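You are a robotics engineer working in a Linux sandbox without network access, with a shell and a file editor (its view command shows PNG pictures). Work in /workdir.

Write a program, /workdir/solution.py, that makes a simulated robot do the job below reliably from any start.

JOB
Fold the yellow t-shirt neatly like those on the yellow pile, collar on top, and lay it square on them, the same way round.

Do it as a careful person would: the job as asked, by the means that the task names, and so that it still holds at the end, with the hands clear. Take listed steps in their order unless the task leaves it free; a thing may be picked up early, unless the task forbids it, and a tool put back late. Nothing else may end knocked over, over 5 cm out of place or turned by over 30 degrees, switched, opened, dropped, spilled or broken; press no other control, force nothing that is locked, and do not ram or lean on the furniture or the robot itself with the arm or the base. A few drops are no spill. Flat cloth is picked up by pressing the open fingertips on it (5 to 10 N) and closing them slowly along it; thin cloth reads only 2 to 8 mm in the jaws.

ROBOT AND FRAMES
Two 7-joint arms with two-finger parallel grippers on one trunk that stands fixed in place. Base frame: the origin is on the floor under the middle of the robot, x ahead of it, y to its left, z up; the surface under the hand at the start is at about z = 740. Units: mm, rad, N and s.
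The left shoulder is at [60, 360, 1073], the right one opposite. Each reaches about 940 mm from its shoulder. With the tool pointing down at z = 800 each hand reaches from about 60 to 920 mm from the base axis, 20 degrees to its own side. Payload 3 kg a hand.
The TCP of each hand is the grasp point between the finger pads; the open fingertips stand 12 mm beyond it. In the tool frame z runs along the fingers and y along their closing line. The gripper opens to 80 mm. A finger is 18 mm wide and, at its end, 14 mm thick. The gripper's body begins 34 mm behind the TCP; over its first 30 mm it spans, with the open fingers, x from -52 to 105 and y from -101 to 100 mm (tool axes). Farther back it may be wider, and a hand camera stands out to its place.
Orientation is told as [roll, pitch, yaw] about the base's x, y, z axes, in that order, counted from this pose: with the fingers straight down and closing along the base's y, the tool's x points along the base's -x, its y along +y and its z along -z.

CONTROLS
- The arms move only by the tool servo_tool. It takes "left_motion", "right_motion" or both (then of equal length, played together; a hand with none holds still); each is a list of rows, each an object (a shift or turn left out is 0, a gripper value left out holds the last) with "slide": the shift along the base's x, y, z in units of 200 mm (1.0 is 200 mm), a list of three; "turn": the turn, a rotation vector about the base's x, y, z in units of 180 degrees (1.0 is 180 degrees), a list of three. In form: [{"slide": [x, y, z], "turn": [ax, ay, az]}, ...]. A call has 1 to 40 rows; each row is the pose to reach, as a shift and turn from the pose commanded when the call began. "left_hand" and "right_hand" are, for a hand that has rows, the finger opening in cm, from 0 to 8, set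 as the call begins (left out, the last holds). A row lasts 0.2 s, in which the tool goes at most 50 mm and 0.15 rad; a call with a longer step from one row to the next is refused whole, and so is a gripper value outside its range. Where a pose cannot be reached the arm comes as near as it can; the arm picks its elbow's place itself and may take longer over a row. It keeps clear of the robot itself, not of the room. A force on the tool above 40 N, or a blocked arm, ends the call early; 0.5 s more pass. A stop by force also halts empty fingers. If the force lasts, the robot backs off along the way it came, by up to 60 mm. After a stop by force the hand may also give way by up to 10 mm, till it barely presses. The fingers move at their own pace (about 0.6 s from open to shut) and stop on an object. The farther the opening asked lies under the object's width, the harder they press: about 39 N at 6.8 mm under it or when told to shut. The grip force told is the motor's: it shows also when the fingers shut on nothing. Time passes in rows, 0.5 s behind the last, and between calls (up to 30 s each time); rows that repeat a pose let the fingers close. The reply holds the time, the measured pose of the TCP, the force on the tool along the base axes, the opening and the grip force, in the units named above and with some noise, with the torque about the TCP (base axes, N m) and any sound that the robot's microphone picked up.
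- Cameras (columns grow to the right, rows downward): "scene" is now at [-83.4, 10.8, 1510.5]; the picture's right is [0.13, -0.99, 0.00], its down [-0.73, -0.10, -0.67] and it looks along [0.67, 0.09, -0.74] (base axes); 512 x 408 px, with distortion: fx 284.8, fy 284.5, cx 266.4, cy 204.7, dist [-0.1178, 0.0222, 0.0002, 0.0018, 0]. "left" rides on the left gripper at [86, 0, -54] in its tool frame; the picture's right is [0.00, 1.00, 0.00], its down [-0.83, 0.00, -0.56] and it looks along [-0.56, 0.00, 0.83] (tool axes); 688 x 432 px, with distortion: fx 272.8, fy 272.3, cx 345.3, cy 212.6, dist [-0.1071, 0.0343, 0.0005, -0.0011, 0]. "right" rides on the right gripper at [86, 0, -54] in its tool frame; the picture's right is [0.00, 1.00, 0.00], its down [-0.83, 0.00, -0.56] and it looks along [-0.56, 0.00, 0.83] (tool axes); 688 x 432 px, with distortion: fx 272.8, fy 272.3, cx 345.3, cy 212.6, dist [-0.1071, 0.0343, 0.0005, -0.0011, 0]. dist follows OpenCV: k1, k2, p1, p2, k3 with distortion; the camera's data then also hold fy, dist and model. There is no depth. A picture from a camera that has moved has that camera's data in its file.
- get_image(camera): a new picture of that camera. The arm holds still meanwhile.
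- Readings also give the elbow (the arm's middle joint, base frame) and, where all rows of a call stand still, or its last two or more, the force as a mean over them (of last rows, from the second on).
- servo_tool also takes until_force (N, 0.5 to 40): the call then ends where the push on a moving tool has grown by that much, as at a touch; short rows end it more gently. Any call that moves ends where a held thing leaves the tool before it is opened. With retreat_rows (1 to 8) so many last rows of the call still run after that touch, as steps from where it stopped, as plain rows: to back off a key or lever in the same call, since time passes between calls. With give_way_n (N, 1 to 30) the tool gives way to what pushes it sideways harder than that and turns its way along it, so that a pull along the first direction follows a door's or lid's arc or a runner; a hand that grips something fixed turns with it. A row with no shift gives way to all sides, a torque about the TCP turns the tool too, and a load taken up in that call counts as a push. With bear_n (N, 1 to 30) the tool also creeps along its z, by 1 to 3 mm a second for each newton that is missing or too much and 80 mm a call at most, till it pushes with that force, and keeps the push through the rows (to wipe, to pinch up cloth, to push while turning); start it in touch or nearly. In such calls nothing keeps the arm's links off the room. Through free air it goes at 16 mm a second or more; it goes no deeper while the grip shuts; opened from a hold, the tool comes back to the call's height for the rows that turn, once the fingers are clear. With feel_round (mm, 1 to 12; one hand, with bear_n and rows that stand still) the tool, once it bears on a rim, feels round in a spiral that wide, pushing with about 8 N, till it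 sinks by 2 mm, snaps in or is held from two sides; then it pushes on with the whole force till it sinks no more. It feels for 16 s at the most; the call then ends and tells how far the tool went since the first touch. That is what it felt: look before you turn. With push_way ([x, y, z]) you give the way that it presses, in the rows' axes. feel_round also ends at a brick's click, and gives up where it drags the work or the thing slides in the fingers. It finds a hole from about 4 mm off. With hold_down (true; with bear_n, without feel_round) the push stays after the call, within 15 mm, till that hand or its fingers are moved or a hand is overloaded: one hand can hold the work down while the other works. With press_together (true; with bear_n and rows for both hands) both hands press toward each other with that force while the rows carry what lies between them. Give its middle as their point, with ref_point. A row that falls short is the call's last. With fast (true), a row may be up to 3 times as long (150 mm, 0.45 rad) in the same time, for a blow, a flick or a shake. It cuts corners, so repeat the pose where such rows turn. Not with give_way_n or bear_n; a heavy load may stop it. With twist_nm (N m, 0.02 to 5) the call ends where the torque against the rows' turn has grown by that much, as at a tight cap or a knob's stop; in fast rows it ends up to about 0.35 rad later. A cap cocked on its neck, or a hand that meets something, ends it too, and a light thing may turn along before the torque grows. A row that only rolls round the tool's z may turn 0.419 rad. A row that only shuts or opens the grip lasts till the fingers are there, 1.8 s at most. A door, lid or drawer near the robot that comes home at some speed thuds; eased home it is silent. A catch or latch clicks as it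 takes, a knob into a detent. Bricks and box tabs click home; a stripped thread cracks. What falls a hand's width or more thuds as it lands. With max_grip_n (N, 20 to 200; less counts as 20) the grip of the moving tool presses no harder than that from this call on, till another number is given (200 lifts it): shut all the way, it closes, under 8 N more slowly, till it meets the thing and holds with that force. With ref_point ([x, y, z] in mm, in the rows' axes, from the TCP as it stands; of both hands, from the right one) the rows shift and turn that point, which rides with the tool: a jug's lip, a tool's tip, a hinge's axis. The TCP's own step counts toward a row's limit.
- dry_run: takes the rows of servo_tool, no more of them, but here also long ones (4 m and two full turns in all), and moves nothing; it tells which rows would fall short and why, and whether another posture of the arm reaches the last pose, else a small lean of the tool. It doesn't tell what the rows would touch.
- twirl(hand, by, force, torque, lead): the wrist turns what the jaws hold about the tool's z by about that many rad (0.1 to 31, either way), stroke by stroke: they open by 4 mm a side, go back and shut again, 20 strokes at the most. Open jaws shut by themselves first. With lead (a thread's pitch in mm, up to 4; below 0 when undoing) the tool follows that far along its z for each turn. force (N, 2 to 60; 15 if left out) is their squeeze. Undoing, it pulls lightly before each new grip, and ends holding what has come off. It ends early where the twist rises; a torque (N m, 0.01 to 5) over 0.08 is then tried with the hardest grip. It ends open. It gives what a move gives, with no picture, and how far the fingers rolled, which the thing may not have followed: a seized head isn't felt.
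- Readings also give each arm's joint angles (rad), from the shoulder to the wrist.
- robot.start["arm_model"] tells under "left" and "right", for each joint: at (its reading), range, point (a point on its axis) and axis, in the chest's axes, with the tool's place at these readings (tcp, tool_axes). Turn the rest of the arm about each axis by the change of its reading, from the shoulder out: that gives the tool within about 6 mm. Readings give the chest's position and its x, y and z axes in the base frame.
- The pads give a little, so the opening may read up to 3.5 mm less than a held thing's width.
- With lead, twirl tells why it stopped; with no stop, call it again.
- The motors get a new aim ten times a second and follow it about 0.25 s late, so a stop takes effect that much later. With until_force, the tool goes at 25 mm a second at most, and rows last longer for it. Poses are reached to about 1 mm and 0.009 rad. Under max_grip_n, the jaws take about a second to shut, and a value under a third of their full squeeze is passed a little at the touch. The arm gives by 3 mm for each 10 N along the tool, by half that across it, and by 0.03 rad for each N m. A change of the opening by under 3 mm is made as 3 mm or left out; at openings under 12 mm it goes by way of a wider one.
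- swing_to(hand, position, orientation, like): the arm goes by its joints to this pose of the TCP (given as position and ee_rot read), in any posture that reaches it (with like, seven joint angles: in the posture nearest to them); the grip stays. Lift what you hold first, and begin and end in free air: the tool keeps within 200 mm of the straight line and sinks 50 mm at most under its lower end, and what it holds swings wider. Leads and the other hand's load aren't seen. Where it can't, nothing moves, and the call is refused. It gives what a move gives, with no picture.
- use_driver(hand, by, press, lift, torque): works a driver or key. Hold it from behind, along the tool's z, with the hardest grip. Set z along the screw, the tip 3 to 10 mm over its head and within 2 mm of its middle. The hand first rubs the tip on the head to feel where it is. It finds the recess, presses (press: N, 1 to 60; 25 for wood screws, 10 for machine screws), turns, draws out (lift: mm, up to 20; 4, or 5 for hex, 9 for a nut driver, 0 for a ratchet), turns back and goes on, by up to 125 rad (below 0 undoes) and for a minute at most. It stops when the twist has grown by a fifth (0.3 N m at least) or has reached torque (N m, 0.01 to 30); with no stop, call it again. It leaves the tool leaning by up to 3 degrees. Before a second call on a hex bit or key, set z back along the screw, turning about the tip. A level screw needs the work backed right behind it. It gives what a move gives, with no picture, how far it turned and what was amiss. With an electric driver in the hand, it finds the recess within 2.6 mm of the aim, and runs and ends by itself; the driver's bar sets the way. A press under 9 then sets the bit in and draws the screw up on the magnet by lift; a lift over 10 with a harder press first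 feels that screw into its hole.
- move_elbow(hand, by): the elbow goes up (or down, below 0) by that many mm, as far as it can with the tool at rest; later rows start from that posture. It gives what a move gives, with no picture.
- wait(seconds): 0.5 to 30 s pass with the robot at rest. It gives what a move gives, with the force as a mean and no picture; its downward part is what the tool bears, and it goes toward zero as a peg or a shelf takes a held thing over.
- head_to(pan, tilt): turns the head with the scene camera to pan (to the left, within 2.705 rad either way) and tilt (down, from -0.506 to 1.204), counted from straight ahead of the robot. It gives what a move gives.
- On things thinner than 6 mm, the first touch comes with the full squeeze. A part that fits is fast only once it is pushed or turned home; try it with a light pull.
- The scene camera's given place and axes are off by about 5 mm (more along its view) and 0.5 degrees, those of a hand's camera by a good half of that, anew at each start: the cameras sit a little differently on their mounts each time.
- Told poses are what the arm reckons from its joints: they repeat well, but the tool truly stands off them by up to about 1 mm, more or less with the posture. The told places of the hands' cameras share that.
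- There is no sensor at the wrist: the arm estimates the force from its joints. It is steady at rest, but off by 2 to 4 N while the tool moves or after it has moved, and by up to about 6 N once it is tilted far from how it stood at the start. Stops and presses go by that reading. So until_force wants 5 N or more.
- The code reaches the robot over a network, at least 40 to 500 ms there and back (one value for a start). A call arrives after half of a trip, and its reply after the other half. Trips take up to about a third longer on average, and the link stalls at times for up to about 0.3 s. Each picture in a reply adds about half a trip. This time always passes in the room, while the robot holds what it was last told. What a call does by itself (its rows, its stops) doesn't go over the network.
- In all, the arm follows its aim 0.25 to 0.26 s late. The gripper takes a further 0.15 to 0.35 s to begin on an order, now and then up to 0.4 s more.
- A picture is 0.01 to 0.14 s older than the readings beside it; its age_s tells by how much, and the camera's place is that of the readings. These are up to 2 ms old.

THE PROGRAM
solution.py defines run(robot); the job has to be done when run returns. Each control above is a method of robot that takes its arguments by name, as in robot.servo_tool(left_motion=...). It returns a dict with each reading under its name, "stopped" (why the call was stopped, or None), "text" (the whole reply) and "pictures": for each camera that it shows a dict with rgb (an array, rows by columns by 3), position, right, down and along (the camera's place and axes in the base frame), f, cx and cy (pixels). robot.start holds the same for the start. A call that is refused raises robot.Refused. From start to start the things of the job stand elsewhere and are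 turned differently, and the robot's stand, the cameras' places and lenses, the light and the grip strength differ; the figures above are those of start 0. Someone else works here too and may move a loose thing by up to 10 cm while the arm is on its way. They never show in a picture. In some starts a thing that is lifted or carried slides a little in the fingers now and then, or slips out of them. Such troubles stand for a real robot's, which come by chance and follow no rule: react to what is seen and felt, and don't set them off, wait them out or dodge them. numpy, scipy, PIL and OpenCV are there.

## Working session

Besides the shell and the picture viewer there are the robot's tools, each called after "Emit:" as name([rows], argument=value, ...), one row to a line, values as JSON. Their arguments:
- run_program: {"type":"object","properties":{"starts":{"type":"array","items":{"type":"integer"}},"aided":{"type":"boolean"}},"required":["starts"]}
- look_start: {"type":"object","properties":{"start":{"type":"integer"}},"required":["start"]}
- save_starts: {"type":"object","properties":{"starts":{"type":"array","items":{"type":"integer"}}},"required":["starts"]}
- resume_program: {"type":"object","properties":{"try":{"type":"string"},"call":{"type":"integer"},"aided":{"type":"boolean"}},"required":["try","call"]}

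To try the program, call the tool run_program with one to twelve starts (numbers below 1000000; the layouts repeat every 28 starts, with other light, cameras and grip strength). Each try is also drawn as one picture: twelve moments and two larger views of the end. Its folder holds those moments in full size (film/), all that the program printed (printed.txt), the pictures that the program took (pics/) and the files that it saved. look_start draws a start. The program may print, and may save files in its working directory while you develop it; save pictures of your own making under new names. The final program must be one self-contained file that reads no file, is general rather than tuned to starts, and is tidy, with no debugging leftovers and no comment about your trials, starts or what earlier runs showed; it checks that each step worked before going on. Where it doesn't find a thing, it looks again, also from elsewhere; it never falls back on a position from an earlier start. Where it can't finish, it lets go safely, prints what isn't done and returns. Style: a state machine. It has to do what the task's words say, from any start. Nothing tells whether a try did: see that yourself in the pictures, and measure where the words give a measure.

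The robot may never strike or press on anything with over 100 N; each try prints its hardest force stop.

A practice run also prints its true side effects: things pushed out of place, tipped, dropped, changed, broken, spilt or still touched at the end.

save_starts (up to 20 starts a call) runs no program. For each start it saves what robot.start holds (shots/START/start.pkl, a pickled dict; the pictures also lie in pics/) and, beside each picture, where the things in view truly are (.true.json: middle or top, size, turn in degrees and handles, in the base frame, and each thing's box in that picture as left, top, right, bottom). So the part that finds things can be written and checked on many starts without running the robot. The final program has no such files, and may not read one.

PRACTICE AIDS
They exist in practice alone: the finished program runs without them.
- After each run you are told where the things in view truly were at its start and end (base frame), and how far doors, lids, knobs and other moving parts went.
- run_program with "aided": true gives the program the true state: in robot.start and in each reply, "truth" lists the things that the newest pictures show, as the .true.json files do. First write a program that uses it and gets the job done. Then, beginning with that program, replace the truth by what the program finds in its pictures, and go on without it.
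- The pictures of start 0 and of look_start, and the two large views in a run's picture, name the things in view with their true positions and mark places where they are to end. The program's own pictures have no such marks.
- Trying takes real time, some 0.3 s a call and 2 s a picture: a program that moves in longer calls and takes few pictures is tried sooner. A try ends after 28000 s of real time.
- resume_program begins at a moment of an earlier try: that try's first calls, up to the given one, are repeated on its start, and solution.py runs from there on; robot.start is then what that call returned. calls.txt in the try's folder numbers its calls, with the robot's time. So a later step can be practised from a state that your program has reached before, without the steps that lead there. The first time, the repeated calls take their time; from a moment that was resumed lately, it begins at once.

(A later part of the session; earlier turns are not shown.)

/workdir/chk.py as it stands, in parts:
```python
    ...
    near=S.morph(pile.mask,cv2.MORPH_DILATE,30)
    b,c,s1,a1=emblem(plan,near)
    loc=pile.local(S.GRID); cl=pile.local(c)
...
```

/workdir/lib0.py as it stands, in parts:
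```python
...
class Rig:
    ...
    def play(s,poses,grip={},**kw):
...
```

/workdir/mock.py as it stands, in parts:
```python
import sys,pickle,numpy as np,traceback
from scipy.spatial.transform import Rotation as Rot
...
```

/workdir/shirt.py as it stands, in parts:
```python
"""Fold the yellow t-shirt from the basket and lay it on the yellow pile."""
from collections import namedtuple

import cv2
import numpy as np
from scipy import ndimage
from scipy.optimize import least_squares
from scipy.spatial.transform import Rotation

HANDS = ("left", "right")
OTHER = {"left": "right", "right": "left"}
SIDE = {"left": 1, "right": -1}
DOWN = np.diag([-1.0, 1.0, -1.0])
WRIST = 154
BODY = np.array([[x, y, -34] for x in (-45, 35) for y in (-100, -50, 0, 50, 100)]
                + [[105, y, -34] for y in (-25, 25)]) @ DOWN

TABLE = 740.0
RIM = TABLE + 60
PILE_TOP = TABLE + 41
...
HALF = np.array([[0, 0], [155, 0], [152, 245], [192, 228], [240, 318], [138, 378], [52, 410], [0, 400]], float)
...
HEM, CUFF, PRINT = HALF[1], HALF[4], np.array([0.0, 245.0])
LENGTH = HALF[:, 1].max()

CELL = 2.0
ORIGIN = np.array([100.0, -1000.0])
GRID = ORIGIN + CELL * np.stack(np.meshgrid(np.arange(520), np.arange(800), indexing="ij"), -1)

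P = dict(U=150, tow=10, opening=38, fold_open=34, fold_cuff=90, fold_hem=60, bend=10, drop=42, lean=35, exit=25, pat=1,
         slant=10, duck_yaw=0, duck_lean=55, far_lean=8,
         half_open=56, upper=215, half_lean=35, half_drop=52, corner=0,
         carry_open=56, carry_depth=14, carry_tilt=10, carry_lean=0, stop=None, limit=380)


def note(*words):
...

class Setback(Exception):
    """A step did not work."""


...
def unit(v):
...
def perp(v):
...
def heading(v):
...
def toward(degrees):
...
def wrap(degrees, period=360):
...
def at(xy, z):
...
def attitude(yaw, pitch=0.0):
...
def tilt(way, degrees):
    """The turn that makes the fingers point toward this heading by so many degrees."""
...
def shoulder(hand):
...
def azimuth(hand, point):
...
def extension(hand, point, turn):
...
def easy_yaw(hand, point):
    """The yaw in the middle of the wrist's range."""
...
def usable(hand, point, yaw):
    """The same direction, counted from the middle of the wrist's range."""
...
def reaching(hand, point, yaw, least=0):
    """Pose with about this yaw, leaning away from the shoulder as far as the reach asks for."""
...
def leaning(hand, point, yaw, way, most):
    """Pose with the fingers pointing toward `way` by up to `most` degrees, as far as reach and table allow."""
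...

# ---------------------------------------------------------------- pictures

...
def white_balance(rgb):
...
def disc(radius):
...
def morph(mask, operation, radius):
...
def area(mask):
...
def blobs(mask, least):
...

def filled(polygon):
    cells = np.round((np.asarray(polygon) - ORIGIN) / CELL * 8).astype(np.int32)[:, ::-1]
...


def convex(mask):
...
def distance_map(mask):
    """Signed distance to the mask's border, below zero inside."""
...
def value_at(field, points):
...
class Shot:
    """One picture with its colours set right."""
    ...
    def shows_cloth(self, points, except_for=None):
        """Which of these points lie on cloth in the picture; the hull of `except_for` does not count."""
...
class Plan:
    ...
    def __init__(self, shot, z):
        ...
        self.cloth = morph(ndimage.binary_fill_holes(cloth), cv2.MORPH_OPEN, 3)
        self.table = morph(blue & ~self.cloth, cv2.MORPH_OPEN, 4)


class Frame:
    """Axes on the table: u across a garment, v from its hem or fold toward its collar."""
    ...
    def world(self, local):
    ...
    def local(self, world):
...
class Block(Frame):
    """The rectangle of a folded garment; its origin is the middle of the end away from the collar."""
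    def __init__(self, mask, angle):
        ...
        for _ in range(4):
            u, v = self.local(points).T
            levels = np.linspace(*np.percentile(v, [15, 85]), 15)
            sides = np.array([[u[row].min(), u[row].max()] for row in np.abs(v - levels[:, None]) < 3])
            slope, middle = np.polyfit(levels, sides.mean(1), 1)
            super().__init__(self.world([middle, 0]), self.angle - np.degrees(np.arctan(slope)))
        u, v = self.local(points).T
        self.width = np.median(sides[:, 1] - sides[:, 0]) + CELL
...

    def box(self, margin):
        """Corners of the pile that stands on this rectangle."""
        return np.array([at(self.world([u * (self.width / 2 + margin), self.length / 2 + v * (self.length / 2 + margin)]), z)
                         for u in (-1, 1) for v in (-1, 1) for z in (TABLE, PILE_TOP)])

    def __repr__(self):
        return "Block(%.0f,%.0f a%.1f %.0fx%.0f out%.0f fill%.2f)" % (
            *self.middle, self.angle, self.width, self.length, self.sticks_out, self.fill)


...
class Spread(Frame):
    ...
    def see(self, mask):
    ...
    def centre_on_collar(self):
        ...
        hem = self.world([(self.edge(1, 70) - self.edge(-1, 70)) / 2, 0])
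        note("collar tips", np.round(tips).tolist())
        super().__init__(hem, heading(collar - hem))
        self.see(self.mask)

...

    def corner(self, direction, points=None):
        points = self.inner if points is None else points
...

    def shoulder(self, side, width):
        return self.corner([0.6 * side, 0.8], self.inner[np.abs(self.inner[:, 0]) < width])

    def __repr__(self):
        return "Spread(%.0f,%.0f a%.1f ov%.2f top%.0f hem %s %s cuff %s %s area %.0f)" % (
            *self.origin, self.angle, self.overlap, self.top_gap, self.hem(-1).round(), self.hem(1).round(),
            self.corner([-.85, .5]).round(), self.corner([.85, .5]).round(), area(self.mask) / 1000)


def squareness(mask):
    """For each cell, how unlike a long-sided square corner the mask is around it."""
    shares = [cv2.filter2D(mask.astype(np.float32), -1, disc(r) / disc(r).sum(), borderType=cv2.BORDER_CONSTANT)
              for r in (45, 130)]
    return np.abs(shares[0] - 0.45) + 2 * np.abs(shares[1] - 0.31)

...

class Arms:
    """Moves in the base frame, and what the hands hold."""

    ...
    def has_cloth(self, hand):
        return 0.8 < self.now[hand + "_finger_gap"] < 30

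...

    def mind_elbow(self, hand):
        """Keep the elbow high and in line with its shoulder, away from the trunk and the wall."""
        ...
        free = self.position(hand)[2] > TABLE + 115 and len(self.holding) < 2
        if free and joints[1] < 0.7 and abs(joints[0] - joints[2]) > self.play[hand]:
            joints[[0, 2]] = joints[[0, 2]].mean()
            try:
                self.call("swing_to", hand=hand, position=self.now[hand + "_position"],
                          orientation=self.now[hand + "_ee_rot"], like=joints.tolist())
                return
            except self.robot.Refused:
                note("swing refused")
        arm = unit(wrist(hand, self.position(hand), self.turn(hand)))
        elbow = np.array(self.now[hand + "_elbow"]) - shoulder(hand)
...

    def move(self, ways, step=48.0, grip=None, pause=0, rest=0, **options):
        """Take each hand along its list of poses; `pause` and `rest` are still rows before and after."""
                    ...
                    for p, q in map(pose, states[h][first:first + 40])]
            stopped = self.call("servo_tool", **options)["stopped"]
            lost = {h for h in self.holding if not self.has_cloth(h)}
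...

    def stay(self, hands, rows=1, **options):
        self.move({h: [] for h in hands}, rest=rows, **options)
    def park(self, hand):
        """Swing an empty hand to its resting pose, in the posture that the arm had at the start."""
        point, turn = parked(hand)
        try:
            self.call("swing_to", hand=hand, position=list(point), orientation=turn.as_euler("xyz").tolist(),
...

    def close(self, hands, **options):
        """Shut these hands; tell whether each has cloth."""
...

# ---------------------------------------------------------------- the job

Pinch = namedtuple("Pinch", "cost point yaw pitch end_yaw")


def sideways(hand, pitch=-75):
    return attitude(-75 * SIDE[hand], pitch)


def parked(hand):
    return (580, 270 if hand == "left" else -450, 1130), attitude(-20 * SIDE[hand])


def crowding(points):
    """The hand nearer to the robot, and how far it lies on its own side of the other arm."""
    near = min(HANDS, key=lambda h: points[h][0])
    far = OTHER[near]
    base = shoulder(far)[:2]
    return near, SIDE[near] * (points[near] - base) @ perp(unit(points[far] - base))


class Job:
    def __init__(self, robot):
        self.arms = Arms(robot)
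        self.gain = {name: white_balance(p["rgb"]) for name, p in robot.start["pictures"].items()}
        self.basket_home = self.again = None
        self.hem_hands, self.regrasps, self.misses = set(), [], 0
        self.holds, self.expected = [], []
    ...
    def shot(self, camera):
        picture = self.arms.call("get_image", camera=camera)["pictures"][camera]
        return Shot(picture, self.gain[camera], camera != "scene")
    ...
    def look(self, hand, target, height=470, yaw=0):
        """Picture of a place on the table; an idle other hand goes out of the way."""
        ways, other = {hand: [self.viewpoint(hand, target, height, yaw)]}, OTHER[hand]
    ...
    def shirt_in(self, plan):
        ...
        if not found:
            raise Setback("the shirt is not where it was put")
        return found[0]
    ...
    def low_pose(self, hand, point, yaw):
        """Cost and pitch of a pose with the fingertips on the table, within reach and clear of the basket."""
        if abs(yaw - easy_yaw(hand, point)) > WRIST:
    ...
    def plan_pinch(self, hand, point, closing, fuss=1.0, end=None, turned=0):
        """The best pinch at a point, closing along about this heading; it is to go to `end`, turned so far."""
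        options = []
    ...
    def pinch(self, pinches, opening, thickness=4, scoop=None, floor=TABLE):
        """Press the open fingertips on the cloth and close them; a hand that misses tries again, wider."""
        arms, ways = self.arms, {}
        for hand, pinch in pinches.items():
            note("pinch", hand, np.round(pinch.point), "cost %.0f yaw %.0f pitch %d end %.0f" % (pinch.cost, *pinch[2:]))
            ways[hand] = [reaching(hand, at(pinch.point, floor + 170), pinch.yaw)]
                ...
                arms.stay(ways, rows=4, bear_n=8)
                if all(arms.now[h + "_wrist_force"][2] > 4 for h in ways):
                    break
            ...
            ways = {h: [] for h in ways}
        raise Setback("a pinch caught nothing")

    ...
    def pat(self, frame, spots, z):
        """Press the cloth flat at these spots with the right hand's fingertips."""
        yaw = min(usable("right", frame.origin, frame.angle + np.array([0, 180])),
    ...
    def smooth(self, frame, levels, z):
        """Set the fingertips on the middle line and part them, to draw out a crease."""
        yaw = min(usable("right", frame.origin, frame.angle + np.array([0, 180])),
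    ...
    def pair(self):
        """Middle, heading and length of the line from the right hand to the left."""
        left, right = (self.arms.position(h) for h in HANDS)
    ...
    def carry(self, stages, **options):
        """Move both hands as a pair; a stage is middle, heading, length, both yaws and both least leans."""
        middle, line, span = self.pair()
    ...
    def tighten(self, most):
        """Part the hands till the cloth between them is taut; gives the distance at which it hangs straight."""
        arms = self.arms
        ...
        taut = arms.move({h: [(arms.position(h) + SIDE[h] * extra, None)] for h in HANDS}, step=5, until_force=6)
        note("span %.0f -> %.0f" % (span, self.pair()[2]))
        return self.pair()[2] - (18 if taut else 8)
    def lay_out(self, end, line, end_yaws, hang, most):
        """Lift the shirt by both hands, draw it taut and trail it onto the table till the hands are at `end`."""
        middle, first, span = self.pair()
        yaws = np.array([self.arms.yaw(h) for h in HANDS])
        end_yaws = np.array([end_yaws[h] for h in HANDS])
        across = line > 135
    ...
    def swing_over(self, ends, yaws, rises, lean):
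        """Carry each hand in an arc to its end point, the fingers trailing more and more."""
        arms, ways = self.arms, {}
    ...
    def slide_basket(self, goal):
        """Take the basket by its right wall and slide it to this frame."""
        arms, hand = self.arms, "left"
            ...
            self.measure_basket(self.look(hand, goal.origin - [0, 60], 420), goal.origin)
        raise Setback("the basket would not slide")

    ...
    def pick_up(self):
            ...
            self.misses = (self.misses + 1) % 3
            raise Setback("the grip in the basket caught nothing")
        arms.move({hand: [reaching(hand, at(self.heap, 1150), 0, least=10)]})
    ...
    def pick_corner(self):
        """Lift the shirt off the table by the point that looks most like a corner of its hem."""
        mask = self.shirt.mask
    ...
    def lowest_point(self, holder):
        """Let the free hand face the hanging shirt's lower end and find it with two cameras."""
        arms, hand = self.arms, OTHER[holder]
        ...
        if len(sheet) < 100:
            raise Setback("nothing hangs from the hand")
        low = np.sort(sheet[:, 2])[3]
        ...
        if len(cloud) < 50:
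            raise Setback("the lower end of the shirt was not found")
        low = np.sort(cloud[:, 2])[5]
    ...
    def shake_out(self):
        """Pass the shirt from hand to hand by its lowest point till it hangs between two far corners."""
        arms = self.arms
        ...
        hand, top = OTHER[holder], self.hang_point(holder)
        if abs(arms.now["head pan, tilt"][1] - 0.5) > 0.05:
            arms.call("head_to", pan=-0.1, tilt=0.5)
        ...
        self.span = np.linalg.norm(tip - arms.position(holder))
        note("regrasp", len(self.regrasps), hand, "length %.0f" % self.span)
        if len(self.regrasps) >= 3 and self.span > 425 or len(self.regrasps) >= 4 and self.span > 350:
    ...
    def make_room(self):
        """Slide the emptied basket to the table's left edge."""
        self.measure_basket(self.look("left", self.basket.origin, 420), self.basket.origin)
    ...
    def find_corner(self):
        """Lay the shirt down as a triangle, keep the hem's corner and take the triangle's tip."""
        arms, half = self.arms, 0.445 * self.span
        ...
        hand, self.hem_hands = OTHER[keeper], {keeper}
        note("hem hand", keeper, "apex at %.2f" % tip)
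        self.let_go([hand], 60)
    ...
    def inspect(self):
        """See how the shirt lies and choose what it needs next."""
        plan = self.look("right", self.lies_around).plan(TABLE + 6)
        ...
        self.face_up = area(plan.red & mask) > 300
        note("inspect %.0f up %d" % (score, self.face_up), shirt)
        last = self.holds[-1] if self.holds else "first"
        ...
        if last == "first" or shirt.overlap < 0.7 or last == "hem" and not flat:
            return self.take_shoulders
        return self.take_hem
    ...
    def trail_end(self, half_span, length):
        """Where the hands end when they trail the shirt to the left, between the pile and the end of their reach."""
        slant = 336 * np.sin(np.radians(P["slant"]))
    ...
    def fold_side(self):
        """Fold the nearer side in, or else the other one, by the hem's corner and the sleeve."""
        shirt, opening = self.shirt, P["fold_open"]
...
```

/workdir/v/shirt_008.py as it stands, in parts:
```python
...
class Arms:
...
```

View /workdir/v/a.png

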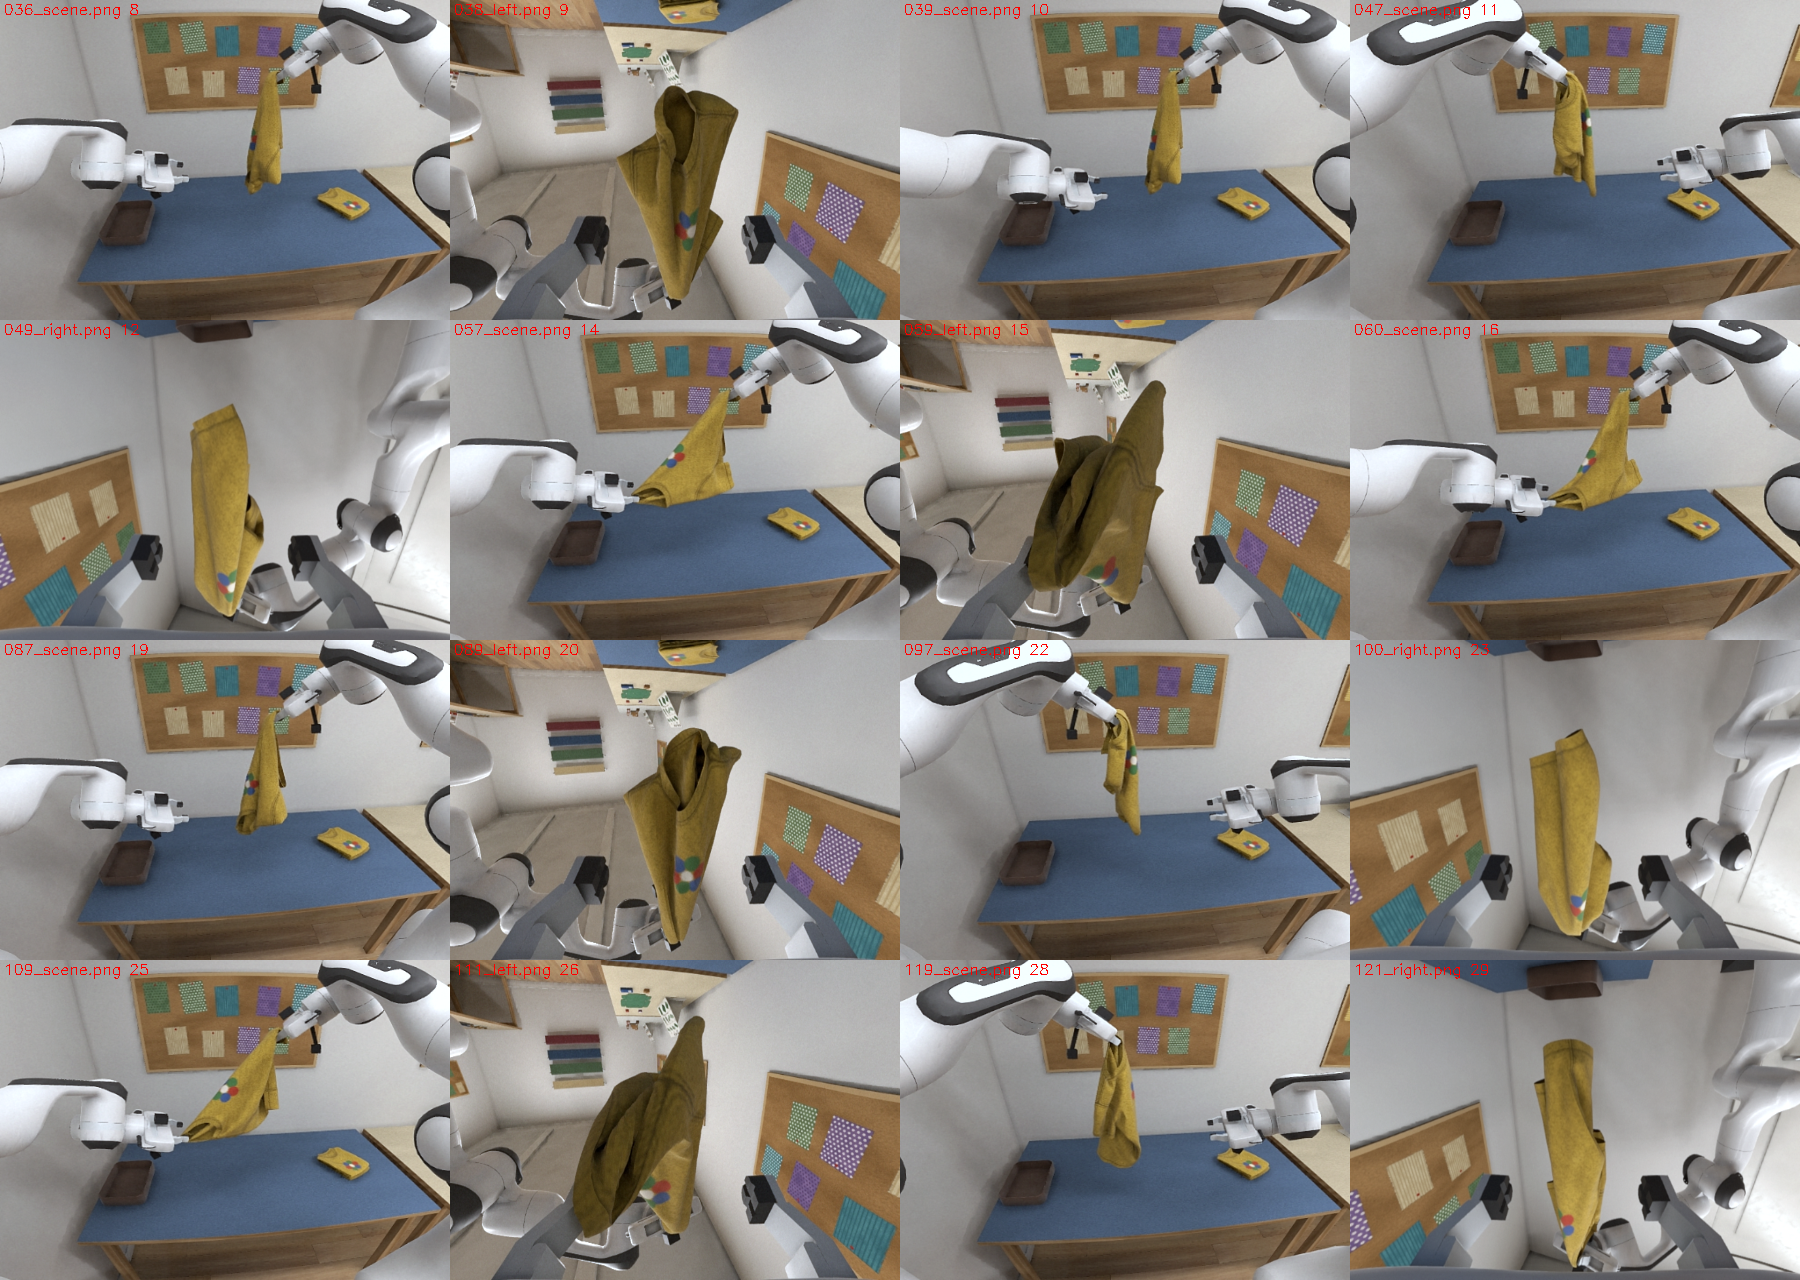

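```bash
cd /workdir && sed -i 's/    b,c,s1,a1=emblem(plan,near)/    try: b,c,s1,a1=emblem(plan,near)\n    except Exception: print(a,"no print"); continue/' chk.py && python chk.py 014:2 014:4 014:5 014:12 014:18 014:22 015:5 015:13 015:1 015:2 015:4 015:16 015:18
```

```text
014:2 no print
014:4 pile print [-2. 58.] [19.8 21.4] -1 | laid [ 1. 48.] [0.37 0.76] 67 crease [1124, 864, 428] sil [[-107.0, 120.0], [-30.0, 235.0]]
014:5 pile print [-2. 58.] [19.8 21.3] -1 | laid [ 8. 82.] [0.43 0.91] -56 crease [1384, 916, 508] sil [[-117.0, 110.0], [-36.0, 262.0]]
014:12 pile print [-3. 57.] [19.7 21.4] -0 | laid [ 1. 39.] [0.89 0.92] -1 crease [524, 384, 224] sil [[-85.0, 96.0], [-29.0, 208.0]]
014:18 pile print [-2. 57.] [19.1 20.9] -2 | laid [21. 36.] [0.31 0.69] 61 crease [2940, 2264, 1324] sil [[-94.0, 117.0], [-23.0, 225.0]]
014:22 pile print [-2. 56.] [19.4 20.9] -1 | laid [-20.  60.] [0.53 0.89] -87 crease [1188, 796, 364] sil [[-88.0, 110.0], [-33.0, 228.0]]
015:5 pile print [-2. 58.] [19.8 21.3] -1 | laid [-10.  49.] [1.02 0.98] 10 crease [0, 0, 0] sil [[-121.0, 91.0], [-21.0, 208.0]]
015:13 pile print [-2. 58.] [19.6 21.1] -2 | laid [-15.  73.] [0.99 1.  ] 3 crease [256, 96, 0] sil [[-155.0, 85.0], [-16.0, 225.0]]
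015:1 pile print [-3. 58.] [19.4 21.1] -2 | laid [-5. 69.] [1.05 0.99] 0 crease [72, 0, 0] sil [[-85.0, 98.0], [-9.0, 222.0]]
015:2 pile print [-3. 58.] [19.3 21.1] -3 | laid [-6. 54.] [1.04 0.98] 4 crease [0, 0, 0] sil [[-85.0, 89.0], [-25.0, 207.0]]
015:4 pile print [-2. 58.] [19.8 21.4] -1 | laid [ 2. 53.] [1.01 1.03] -2 crease [0, 0, 0] sil [[-85.0, 87.0], [-21.0, 212.0]]
015:16 pile print [-2. 58.] [19.8 21.5] -2 | laid [ 5. 63.] [1.04 1.01] -2 crease [252, 12, 0] sil [[-86.0, 100.0], [-16.0, 220.0]]
015:18 pile print [-2. 57.] [19.3 20.8] -2 | laid [ 9. 58.] [1. 1.] -2 crease [84, 0, 0] sil [[-82.0, 98.0], [-23.0, 204.0]]
```

```bash
cd /workdir && cp shirt.py shirt_015.py && python - <<'E'
import re
s=open('shirt_015.py').read()
head=s[:s.index('# ---------------------------------------------------------------- the job')]
def rep(a,b,n=1):
    global head
    assert head.count(a)==n,(a,head.count(a))
    head=head.replace(a,b)
rep('"""Fold the yellow t-shirt from the basket and lay it on the yellow pile."""\n',
'''"""Fold the yellow t-shirt from the basket and lay it on the yellow pile.

A state machine: each state of Job does one step, or checks one, and returns the next state.

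    survey > pick_up > shake_out (make_room) > find_corner > inspect
    inspect > take_shoulders | take_hem | pick_corner, till the shirt lies flat on its face
    fold_side > check_side (twice) > fold_in_half > check_packet > stack > check_pile > return_basket

A failed check leads to start_over or take_off, any other setback to recover and search.
Lengths are in mm and angles in degrees, in the base frame.
"""
''')
i=head.index('P = dict('); j=head.index('class Setback')
head=head[:i]+'''def note(*words): pass  # dev
def forced(name): return False  # dev
STOP = None  # dev

'''+head[j:]
rep('''LENGTH = HALF[:, 1].max()
''','''LENGTH = HALF[:, 1].max()
SHOULDER = 150

# The side folds taper, so that the flaps overlap and the hem's end hides under the collar's end.
FOLD_LEVELS = np.array([10.0, 335.0])
FOLD_EDGES = np.array([65.0, 91.0])

TIME_LIMIT = 1500
TIME_TO_REDO = 450
MOST_SETBACKS = 12
''')
rep('''BODY = np.array([[x, y, -34] for x in (-45, 35) for y in (-100, -50, 0, 50, 100)]
                + [[105, y, -34] for y in (-25, 25)]) @ DOWN
''','''BODY = np.array([[x, y, -34] for x in (-45, 35) for y in (-100, -50, 0, 50, 100)]
                + [[105, y, -34] for y in (-25, 25)]) @ DOWN
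PAD = np.array([[9, y, z] for y in (41, 43, 45) for z in (-4, 0, 4, 8)]) @ DOWN
''')
rep('''        self.table = morph(blue & ~self.cloth, cv2.MORPH_OPEN, 4)
''','''        self.print = morph(morph(self.cloth & ~yellow, cv2.MORPH_OPEN, 4), cv2.MORPH_CLOSE, 6)
        self.table = morph(blue & ~self.cloth, cv2.MORPH_OPEN, 4)

    def creases(self):
        """Mask of the narrow dark lines."""
        light = cv2.GaussianBlur(np.log(self.image[..., 0] + 1e-3), (0, 0), 1.2)
        return cv2.morphologyEx(light, cv2.MORPH_BLACKHAT, disc(12)) > 0.16


class Print:
    """The print on a folded shirt's chest: its middle, its two spreads and the direction of its red parts."""

    def __init__(self, plan, within):
        found = [mask for mask in blobs(plan.print & within, 300) if area(mask & plan.red) > 100]
        if not found:
            raise Setback("no print shows on the pile")
        self.mask = found[0]
        self.middle = GRID[self.mask].mean(0)
        self.spreads = np.sqrt(np.linalg.eigvalsh(np.cov(GRID[self.mask].T)))
        self.angle = heading(np.linalg.eigh(np.cov(GRID[self.mask & plan.red].T))[1][:, 1])
''')
rep('''def filled(polygon):''','''def nearest(masks, point, name):
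    if not masks:
        raise Setback("the %s was not found" % name)
    return min(masks, key=lambda mask: np.linalg.norm(GRID[mask].mean(0) - point))


def filled(polygon):''')
rep('''        u, v = self.local(points).T
        beyond = np.maximum(np.abs(u) - self.width / 2, np.abs(v - self.length / 2) - self.length / 2)
        self.sticks_out = np.sort(beyond)[-10]
        self.fill = area(mask) / (self.width * self.length)
        self.mask = mask
''','''        self.sticks_out = self.overhang(mask)
        self.fill = area(mask) / (self.width * self.length)
        self.mask = mask

    def overhang(self, mask):
        """How far a mask reaches beyond this rectangle."""
        u, v = self.local(GRID[mask]).T
        return np.sort(np.maximum(np.abs(u) - self.width / 2, np.abs(v - self.length / 2) - self.length / 2))[-10]
''')
rep('''        return np.array([at(self.world([u * (self.width / 2 + margin), self.length / 2 + v * (self.length / 2 + margin)]), z)
                         for u in (-1, 1) for v in (-1, 1) for z in (TABLE, PILE_TOP)])

    def __repr__(self):
        return "Block(%.0f,%.0f a%.1f %.0fx%.0f out%.0f fill%.2f)" % (
            *self.middle, self.angle, self.width, self.length, self.sticks_out, self.fill)
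''','''        return np.array([at(self.world([side * (self.width / 2 + margin), v]), z)
                         for side in (-1, 1) for v in (-margin, self.length + margin) for z in (TABLE, PILE_TOP)])
    def __repr__(self): return "Block(%.0f,%.0f a%.1f %.0fx%.0f out%.0f fill%.2f)" % (*self.middle, self.angle, self.width, self.length, self.sticks_out, self.fill)  # dev
''')
rep('''        note("collar tips", np.round(tips).tolist())
''','')
rep('''    def corner(self, direction, points=None):''','''    def width(self, level):
        return self.edge(-1, level) + self.edge(1, level)

    def corner(self, direction, points=None):''')
rep('''    def shoulder(self, side, width):
        return self.corner([0.6 * side, 0.8], self.inner[np.abs(self.inner[:, 0]) < width])

    def __repr__(self):
        return "Spread(%.0f,%.0f a%.1f ov%.2f top%.0f hem %s %s cuff %s %s area %.0f)" % (
            *self.origin, self.angle, self.overlap, self.top_gap, self.hem(-1).round(), self.hem(1).round(),
            self.corner([-.85, .5]).round(), self.corner([.85, .5]).round(), area(self.mask) / 1000)
''','''    def shoulder(self, side):
        return self.corner([0.6 * side, 0.8], self.inner[np.abs(self.inner[:, 0]) < SHOULDER])
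    def __repr__(self): return "Spread(%.0f,%.0f a%.1f ov%.2f top%.0f hem %s %s cuff %s %s area %.0f)" % (*self.origin, self.angle, self.overlap, self.top_gap, self.hem(-1).round(), self.hem(1).round(), self.corner([-.85, .5]).round(), self.corner([.85, .5]).round(), area(self.mask) / 1000)  # dev
''')
rep('''    shares = [cv2.filter2D(mask.astype(np.float32), -1, disc(r) / disc(r).sum(), borderType=cv2.BORDER_CONSTANT)
              for r in (45, 130)]
''','''    shares = [cv2.filter2D(mask.astype(np.float32), -1, disc(r) / disc(r).sum(), borderType=cv2.BORDER_CONSTANT)
              for r in (45, 130)]
''')
# arms
rep('''class Arms:
''','''def sideways(hand, pitch=-75):
    return attitude(-75 * SIDE[hand], pitch)


def parked(hand):
    return ((470, 345, 1200) if hand == "left" else (580, -450, 1130)), attitude(-20 * SIDE[hand])


def palm(point, turn):
    return point - 80 * turn.apply(DOWN[:, 2])


def crowding(points):
    """The hand nearer to the robot, and how far it lies on its own side of the other arm."""
    near = min(HANDS, key=lambda h: points[h][0])
    far = OTHER[near]
    base = shoulder(far)[:2]
    return near, SIDE[near] * (points[near] - base) @ perp(unit(points[far] - base))


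class Arms:
''')
rep('''        if free and joints[1] < 0.7 and abs(joints[0] - joints[2]) > self.play[hand]:
            joints[[0, 2]] = joints[[0, 2]].mean()
            try:
                self.call("swing_to", hand=hand, position=self.now[hand + "_position"],
                          orientation=self.now[hand + "_ee_rot"], like=joints.tolist())
                return
            except self.robot.Refused:
                note("swing refused")
''','''        if free and joints[1] < 0.7 and abs(joints[0] - joints[2]) > self.play[hand]:
            joints[[0, 2]] = joints[[0, 2]].mean()
            if self.swing(hand, self.position(hand), self.turn(hand), joints):
                return
''')
rep('''    def mind_elbow(self, hand):''','''    def swing(self, hand, point, turn, like):
        """Go to a pose by the joints, in the posture nearest to `like`; tell whether that was possible."""
        try:
            self.call("swing_to", hand=hand, position=[float(x) for x in point],
                      orientation=turn.as_euler("xyz").tolist(), like=[float(angle) for angle in like])
        except self.robot.Refused:
            note("swing refused")  # dev
            return False
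        return True

    def mind_elbow(self, hand):''')
i=head.index('    def move(self, ways'); j=head.index('    def stay(self')
head=head[:i]+'''    def rows_along(self, ways, step):
        """For each hand its poses row by row, from where it stands through the poses of its way."""
        def numbers(hand, point, turn):
            yaw, lean = split_yaw(hand, point, turn)
            return np.r_[point, lean, np.radians(yaw)]

        def pose(state):
            return state[:3], Rotation.from_rotvec(state[3:6]) * attitude(np.degrees(state[6]))

        states = {h: [numbers(h, self.position(h), self.turn(h))] for h in ways}
        for poses in zip(*ways.values()):
            goals = {h: numbers(h, point, pose(states[h][-1])[1] if turn is None else turn)
                     for h, (point, turn) in zip(ways, poses)}
            changes = np.array([goals[h] - states[h][-1] for h in ways])
            count = max(np.linalg.norm(changes[:, :3], axis=1).max() / step,
                        np.linalg.norm(changes[:, 3:], axis=1).max() / 0.135)
            for h in ways:
                states[h] += list(np.linspace(states[h][-1], goals[h], int(count) + 2)[1:])
        return {h: [pose(state) for state in states[h]] for h in ways}

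    def check_room(self, rows):
        left, right = (np.array([palm(*pose) for pose in rows.get(h, [(self.position(h), self.turn(h))])])
                       for h in HANDS)
        gaps = np.linalg.norm(left - right, axis=1)
        note("close hands %.0f" % gaps.min()) if gaps.min() < 200 else None  # dev
        if gaps.min() < min(165, gaps[0] - 10):
            raise Setback("the hands would come too near each other")

    def move(self, ways, step=48.0, grip=None, pause=0, rest=0, **options):
        """Take each hand along its list of poses; `pause` and `rest` are still rows before and after.

        Tells whether a touch that was asked for ended the move.
        """
        for hand in ways:
            if ways[hand]:
                self.mind_elbow(hand)
        rows = self.rows_along(ways, step)
        self.check_room(rows)
        rows = {h: poses[:1] * pause + poses[1:] + poses[-1:] * rest for h, poses in rows.items()}
        for h, opening in (grip or {}).items():
            options[h + "_hand"] = opening / 10
            if opening > 0:
                self.holding.discard(h)
        for first in range(0, max(map(len, rows.values())), 40):
            part = {h: rows[h][first:first + 40] for h in ways}
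            for h in ways:
                point, back = self.position(h), self.turn(h).inv()
                options[h + "_motion"] = [
                    {"slide": ((p - point) / 200).tolist(), "turn": ((q * back).as_rotvec() / np.pi).tolist()}
                    for p, q in part[h]]
            stopped = self.call("servo_tool", **options)["stopped"]
            lost = {h for h in self.holding if not self.has_cloth(h)}
            if lost:
                self.holding -= lost
                raise Setback("the cloth slipped out of the %s hand" % " and ".join(sorted(lost)))
            if stopped and "until_force" in options:
                return True
            if stopped:
                raise Setback("a move was stopped: %s" % stopped)
            if "bear_n" not in options and any(np.linalg.norm(self.position(h) - part[h][-1][0]) > 40 for h in ways):
                raise Setback("a hand fell short of its goal")
        return False

'''+head[j:]
i=head.index('        point, turn = parked(hand)\n        try:'); j=head.index('    def close(self')
head=head[:i]+'''        if not self.swing(hand, *parked(hand), self.robot.start[hand + "_joint angles"]):
            self.move({hand: [parked(hand)]})

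'''+head[j:]
open('part1.py','w').write(head)
E
cat > part2.py <<'E'
# ---------------------------------------------------------------- the job

Pinch = namedtuple("Pinch", "cost point yaw pitch end_yaw")
Hold = namedtuple("Hold", "cost ends_face_up pinches end line")


class Job:
    def __init__(self, robot):
        self.arms = Arms(robot)
        self.gain = {name: white_balance(picture["rgb"]) for name, picture in robot.start["pictures"].items()}
        self.basket_home = self.again = None
        self.lifted = self.room_made = self.stacked = self.basket_away = False
        self.hem_hands, self.regrasps, self.holds, self.expected, self.flaws = set(), [], [], [], []
        self.misses = self.setbacks = 0

    def out_of_time(self, needed=0):
        return self.arms.now["time"] + needed > TIME_LIMIT or self.setbacks >= MOST_SETBACKS

    def must_redo(self, flaws):
        """Whether a step with these flaws is to be done anew; that takes time."""
        if flaws:
            print("Not neat: %s." % ", ".join(flaws))
        note("FLAWS", flaws)  # dev
        return bool(flaws) and not self.out_of_time(TIME_TO_REDO)

    # ---- seeing

    def shot(self, camera):
        """Take a picture; a hand's own also shows whether cloth has caught on one of its open fingers."""
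        arms = self.arms
        shot = Shot(arms.call("get_image", camera=camera)["pictures"][camera], self.gain[camera], camera in HANDS)
        if camera in HANDS and arms.now[camera + "_finger_gap"] > 77:
            for side in (-1, 1):
                if shot.shows_cloth(arms.position(camera) + arms.turn(camera).apply(PAD * [1, side, 1])).mean() > 0.7:
                    raise Setback("the cloth has caught on a finger of the %s hand" % camera)
        return shot

    def viewpoint(self, hand, target, height, yaw=0):
        point = at(np.asarray(target) + toward(yaw) * (95 - 0.34 * height), TABLE + height - 68)
        turn = attitude(yaw, 10)
        while extension(hand, point, turn) > 700:
            point[:2] -= 5 * toward(azimuth(hand, point))
        return point, turn

    def look(self, hand, target, height=470, yaw=0):
        """Picture of a place on the table; an idle other hand goes out of the way."""
        ways, other = {hand: [self.viewpoint(hand, target, height, yaw)]}, OTHER[hand]
        if other not in self.arms.holding:
            ways[other] = [parked(other)]
        self.arms.move(ways, grip={h: 80 for h in ways}, rest=1)
        return self.shot(hand)

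    def shirt_in(self, plan):
        found = blobs(plan.cloth & self.top & (self.to_pile > 16), 6000)
        if not found:
            raise Setback("the shirt is not where it was put")
        return found[0]

    def measure_pile(self, shot, around):
        low, high = shot.plan(TABLE + 6), shot.plan(PILE_TOP - 2)
        mask = nearest(blobs(low.cloth & high.cloth, 20000), around, "pile")
        self.pile_print = Print(high, mask)
        self.pile = Block(mask, heading(GRID[mask].mean(0) - self.pile_print.middle))
        self.to_pile = distance_map(mask)
        note("pile", self.pile)  # dev

    def measure_basket(self, shot, around):
        plan = shot.plan(RIM)
        table = morph(plan.table & self.top, cv2.MORPH_OPEN, 1) & np.any(blobs(plan.table, 3000), 0)
        solid = morph(convex(table) & ~table & plan.seen, cv2.MORPH_OPEN, 25)
        mask = convex(nearest(blobs(solid, 20000), around, "basket"))
        middle, sides, angle = cv2.minAreaRect(GRID[mask].astype(np.float32))
        note("basket", np.round(middle), np.round(sides), "%.1f" % angle)  # dev
        if self.basket_home is not None and abs(min(sides) - self.basket_width) > 25:
            raise Setback("the basket's rim is not clear to see")
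        self.basket = Frame(middle, wrap(angle + 90 * (sides[1] > sides[0]), 180))
        self.basket_width = min(sides)
        self.to_basket = distance_map(mask)

    def find_basket(self, around):
        self.measure_basket(self.look("left", around - [0, 60], 420 + 30 * (self.setbacks % 3)), around)

    def lowest_point(self, holder):
        """Let the free hand face the hanging shirt's lower end and find it with two cameras."""
        arms, hand = self.arms, OTHER[holder]
        top = arms.position(holder)
        sheet = np.array([[top[0], top[1] + dy, z] for dy in range(-120, 121, 5) for z in range(900, int(top[2]), 5)])
        sheet = sheet[self.shot("scene").shows_cloth(sheet, self.pile.box(25))]
        if len(sheet) < 100:
            raise Setback("nothing hangs from the hand")
        low = np.sort(sheet[:, 2])[3]
        ahead = sideways(hand).apply(DOWN[:, 2])
        arms.move({hand: [(at(top, low) - 250 * ahead, sideways(hand))]}, grip={hand: 80})
        steps = np.arange(-150, 150, 5.0)
        cloud = at(top, low) + np.stack(np.meshgrid(steps, steps, np.arange(-80, 100, 5.0)), -1).reshape(-1, 3)
        cloud = cloud[self.shot(hand).shows_cloth(cloud)]
        cloud = cloud[self.shot("scene").shows_cloth(cloud, self.pile.box(25))]
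        if len(cloud) < 50:
            raise Setback("the lower end of the shirt was not found")
        low = np.sort(cloud[:, 2])[5]
        return at(np.median(cloud[cloud[:, 2] < low + 14], 0), low + 18), ahead

    def flaws_on_pile(self):
        """What keeps the shirt on the pile from being neat, judged by the outline, the print and the creases."""
        pile, before = self.pile, self.pile_print
        shot = self.look("right", pile.middle, 360)
        outline = Block(nearest(blobs(shot.plan(PILE_TOP + 12).cloth, 20000), pile.middle, "pile"), pile.angle)
        plan = shot.plan(PILE_TOP + 26)
        if area(plan.red & outline.mask) < 400:
            return ["its front is not on top"]
        now = Print(plan, outline.mask)
        u, v = np.moveaxis(Frame(now.middle, pile.angle).local(GRID), -1, 0)
        chest = (np.abs(u) < 58) & (v > -45) & (v < 85) & ~morph(now.mask, cv2.MORPH_DILATE, 14)
        across, along = pile.local(now.middle) - pile.local(before.middle)
        size = (now.spreads / before.spreads).min()
        note("result", outline, "over %.0f across %.0f along %.0f size %.2f turn %.0f crease %.0f" % (pile.overhang(outline.mask), across, along, size, wrap(now.angle - before.angle, 180), area(plan.creases() & chest)))  # dev
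        tests = {"it is creased": size < 0.92 or area(plan.creases() & chest) > 150,
                 "a part sticks out": outline.sticks_out > 14,
                 "it overhangs the pile": pile.overhang(outline.mask) > 21,
                 "its collar is off the middle": abs(across) > 16,
                 "it lies too far along the pile": not -4 < along < 34,
                 "it lies askew": abs(wrap(now.angle - before.angle, 180)) > 9}
        tests["forced"] = forced("pile")  # dev
        return [flaw for flaw, found in tests.items() if found]

    # ---- planning

    def low_pose(self, hand, point, yaw):
        """Cost and pitch of a pose with the fingertips on the table, within reach and clear of the basket."""
        if abs(yaw - easy_yaw(hand, point)) > WRIST:
            return 1e3, 0
        point = at(point, TABLE + 12)
        options = []
        for pitch in range(-18, 31, 4):
            turn = attitude(yaw, pitch)
            corners = point + turn.apply(BODY)
            overlap = np.minimum(RIM + 5 - corners[:, 2], 8 - value_at(self.to_basket, corners)).max()
            strain = extension(hand, point, turn) - 705
            options.append((0.8 * abs(pitch) + 5 * max(overlap, 0) + 8 * max(strain, 0), pitch))
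        return min(options)

    def plan_pinch(self, hand, point, closing, fuss=1.0, end=None, turned=0):
        """The best pinch at a point, closing along about this heading; it is to go to `end`, turned so far."""
        options = []
        for yaw in usable(hand, point, closing - 90 + np.arange(0, 360, 15)):
            cost, pitch = self.low_pose(hand, point, yaw)
            cost += fuss * abs(wrap(yaw + 90 - closing, 180))
            twist = 0
            if end is not None and cost < 1e3:
                extra, twist = min((0.8 * abs(t) + self.low_pose(hand, end, yaw + turned + t)[0], t)
                                   for t in (0, -15, 15, -30, 30, -60, 60))
                cost += extra
            options.append(Pinch(cost, point, yaw, pitch, yaw + turned + twist))
        return min(options, key=lambda pinch: pinch.cost)

    def cramped(self, points):
        """How much too near these points lie to the pile or the basket for a pinch."""
        return np.maximum(np.maximum(50 - value_at(self.to_pile, points), 35 - value_at(self.to_basket, points)), 0)

    def plan_hold(self, spots, end, line, fuss, face_cost):
        """The better way to share two points of the shirt between the hands, which are to lay them along `line`."""
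        shirt, options = self.shirt, []
        for order in (spots, spots[::-1]):
            points = dict(zip(HANDS, shirt.world(order)))
            between = points["left"] - points["right"]
            first = 90 + wrap(heading(between) - 90)
            if abs(first - 90) > 125:
                continue
            body = shirt.world([0, LENGTH / 2]) - points["right"]
            keeps_face = (perp(between) @ body > 0) == (line > 135)
            pinches = {h: self.plan_pinch(h, points[h], shirt.angle, fuss,
                                          end + SIDE[h] * toward(line) * np.linalg.norm(between) / 2, line - first)
                       for h in HANDS}
            cost = sum(pinch.cost for pinch in pinches.values()) + max(0, 100 - crowding(points)[1])
            cost += 20 * self.cramped(shirt.world(order)).max()
            options.append(Hold(cost, self.face_up == keeps_face, pinches, end, line))
        note("holds", [(round(hold.cost), bool(hold.ends_face_up)) for hold in options], "line", line)  # dev
        return min(options, key=lambda hold: hold.cost + face_cost * hold.ends_face_up)

    def trail_end(self, half_span, length, margin):
        """Where the hands end when they trail the shirt to the left, between the pile and the end of their reach."""
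        x = self.near + margin + 336 * np.sin(np.radians(self.slant))
        x = np.clip(x, 580, max(680, x - 34))
        far = np.array([x, 0]) - half_span * toward(180 - self.slant) - shoulder("right")[:2]
        farthest = np.sqrt(max(850 ** 2 - far[0] ** 2, 0)) - far[1]
        return np.array([x, max(min(farthest, 120), GRID[self.pile.mask][:, 1].max() + length + 25)])

    # ---- handling

    def pinch(self, pinches, opening, thickness=4, scoop=None, floor=TABLE):
        """Press the open fingertips on the cloth and close them; a hand that misses tries again, wider."""
        arms, ways = self.arms, {}
        for hand, pinch in pinches.items():
            note("pinch", hand, np.round(pinch.point), "cost %.0f yaw %.0f pitch %d end %.0f" % (pinch.cost, *pinch[2:]))  # dev
            ways[hand] = [reaching(hand, at(pinch.point, floor + 170), pinch.yaw)]
        for extra in (0, 12, 24):
            for hand in ways:
                turn = attitude(pinches[hand].yaw, pinches[hand].pitch)
                turn = turn if scoop is None else tilt(scoop, 10) * turn
                heights = (max(90, 60 + thickness), 34 + thickness, 15 + thickness)
                ways[hand] += [(at(pinches[hand].point, floor + z), turn) for z in heights]
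            arms.move(ways, grip={h: min(opening + extra, 80) for h in ways})
            for _ in range(4):
                arms.stay(ways, rows=4, bear_n=8)
                if all(arms.now[h + "_wrist_force"][2] > 4 for h in ways):
                    break
            if arms.close(ways, bear_n=8):
                return
            ways = {h: [(arms.position(h) + [0, 0, 50], None)] for h in ways if h not in arms.holding}
            note("missed", list(ways))  # dev
            arms.move(ways)
            ways = {h: [] for h in ways}
        raise Setback("a pinch caught nothing")

    def lift(self, hand, pinch, opening, thickness, floor=TABLE):
        """Pinch the shirt with one hand and raise it for shaking out."""
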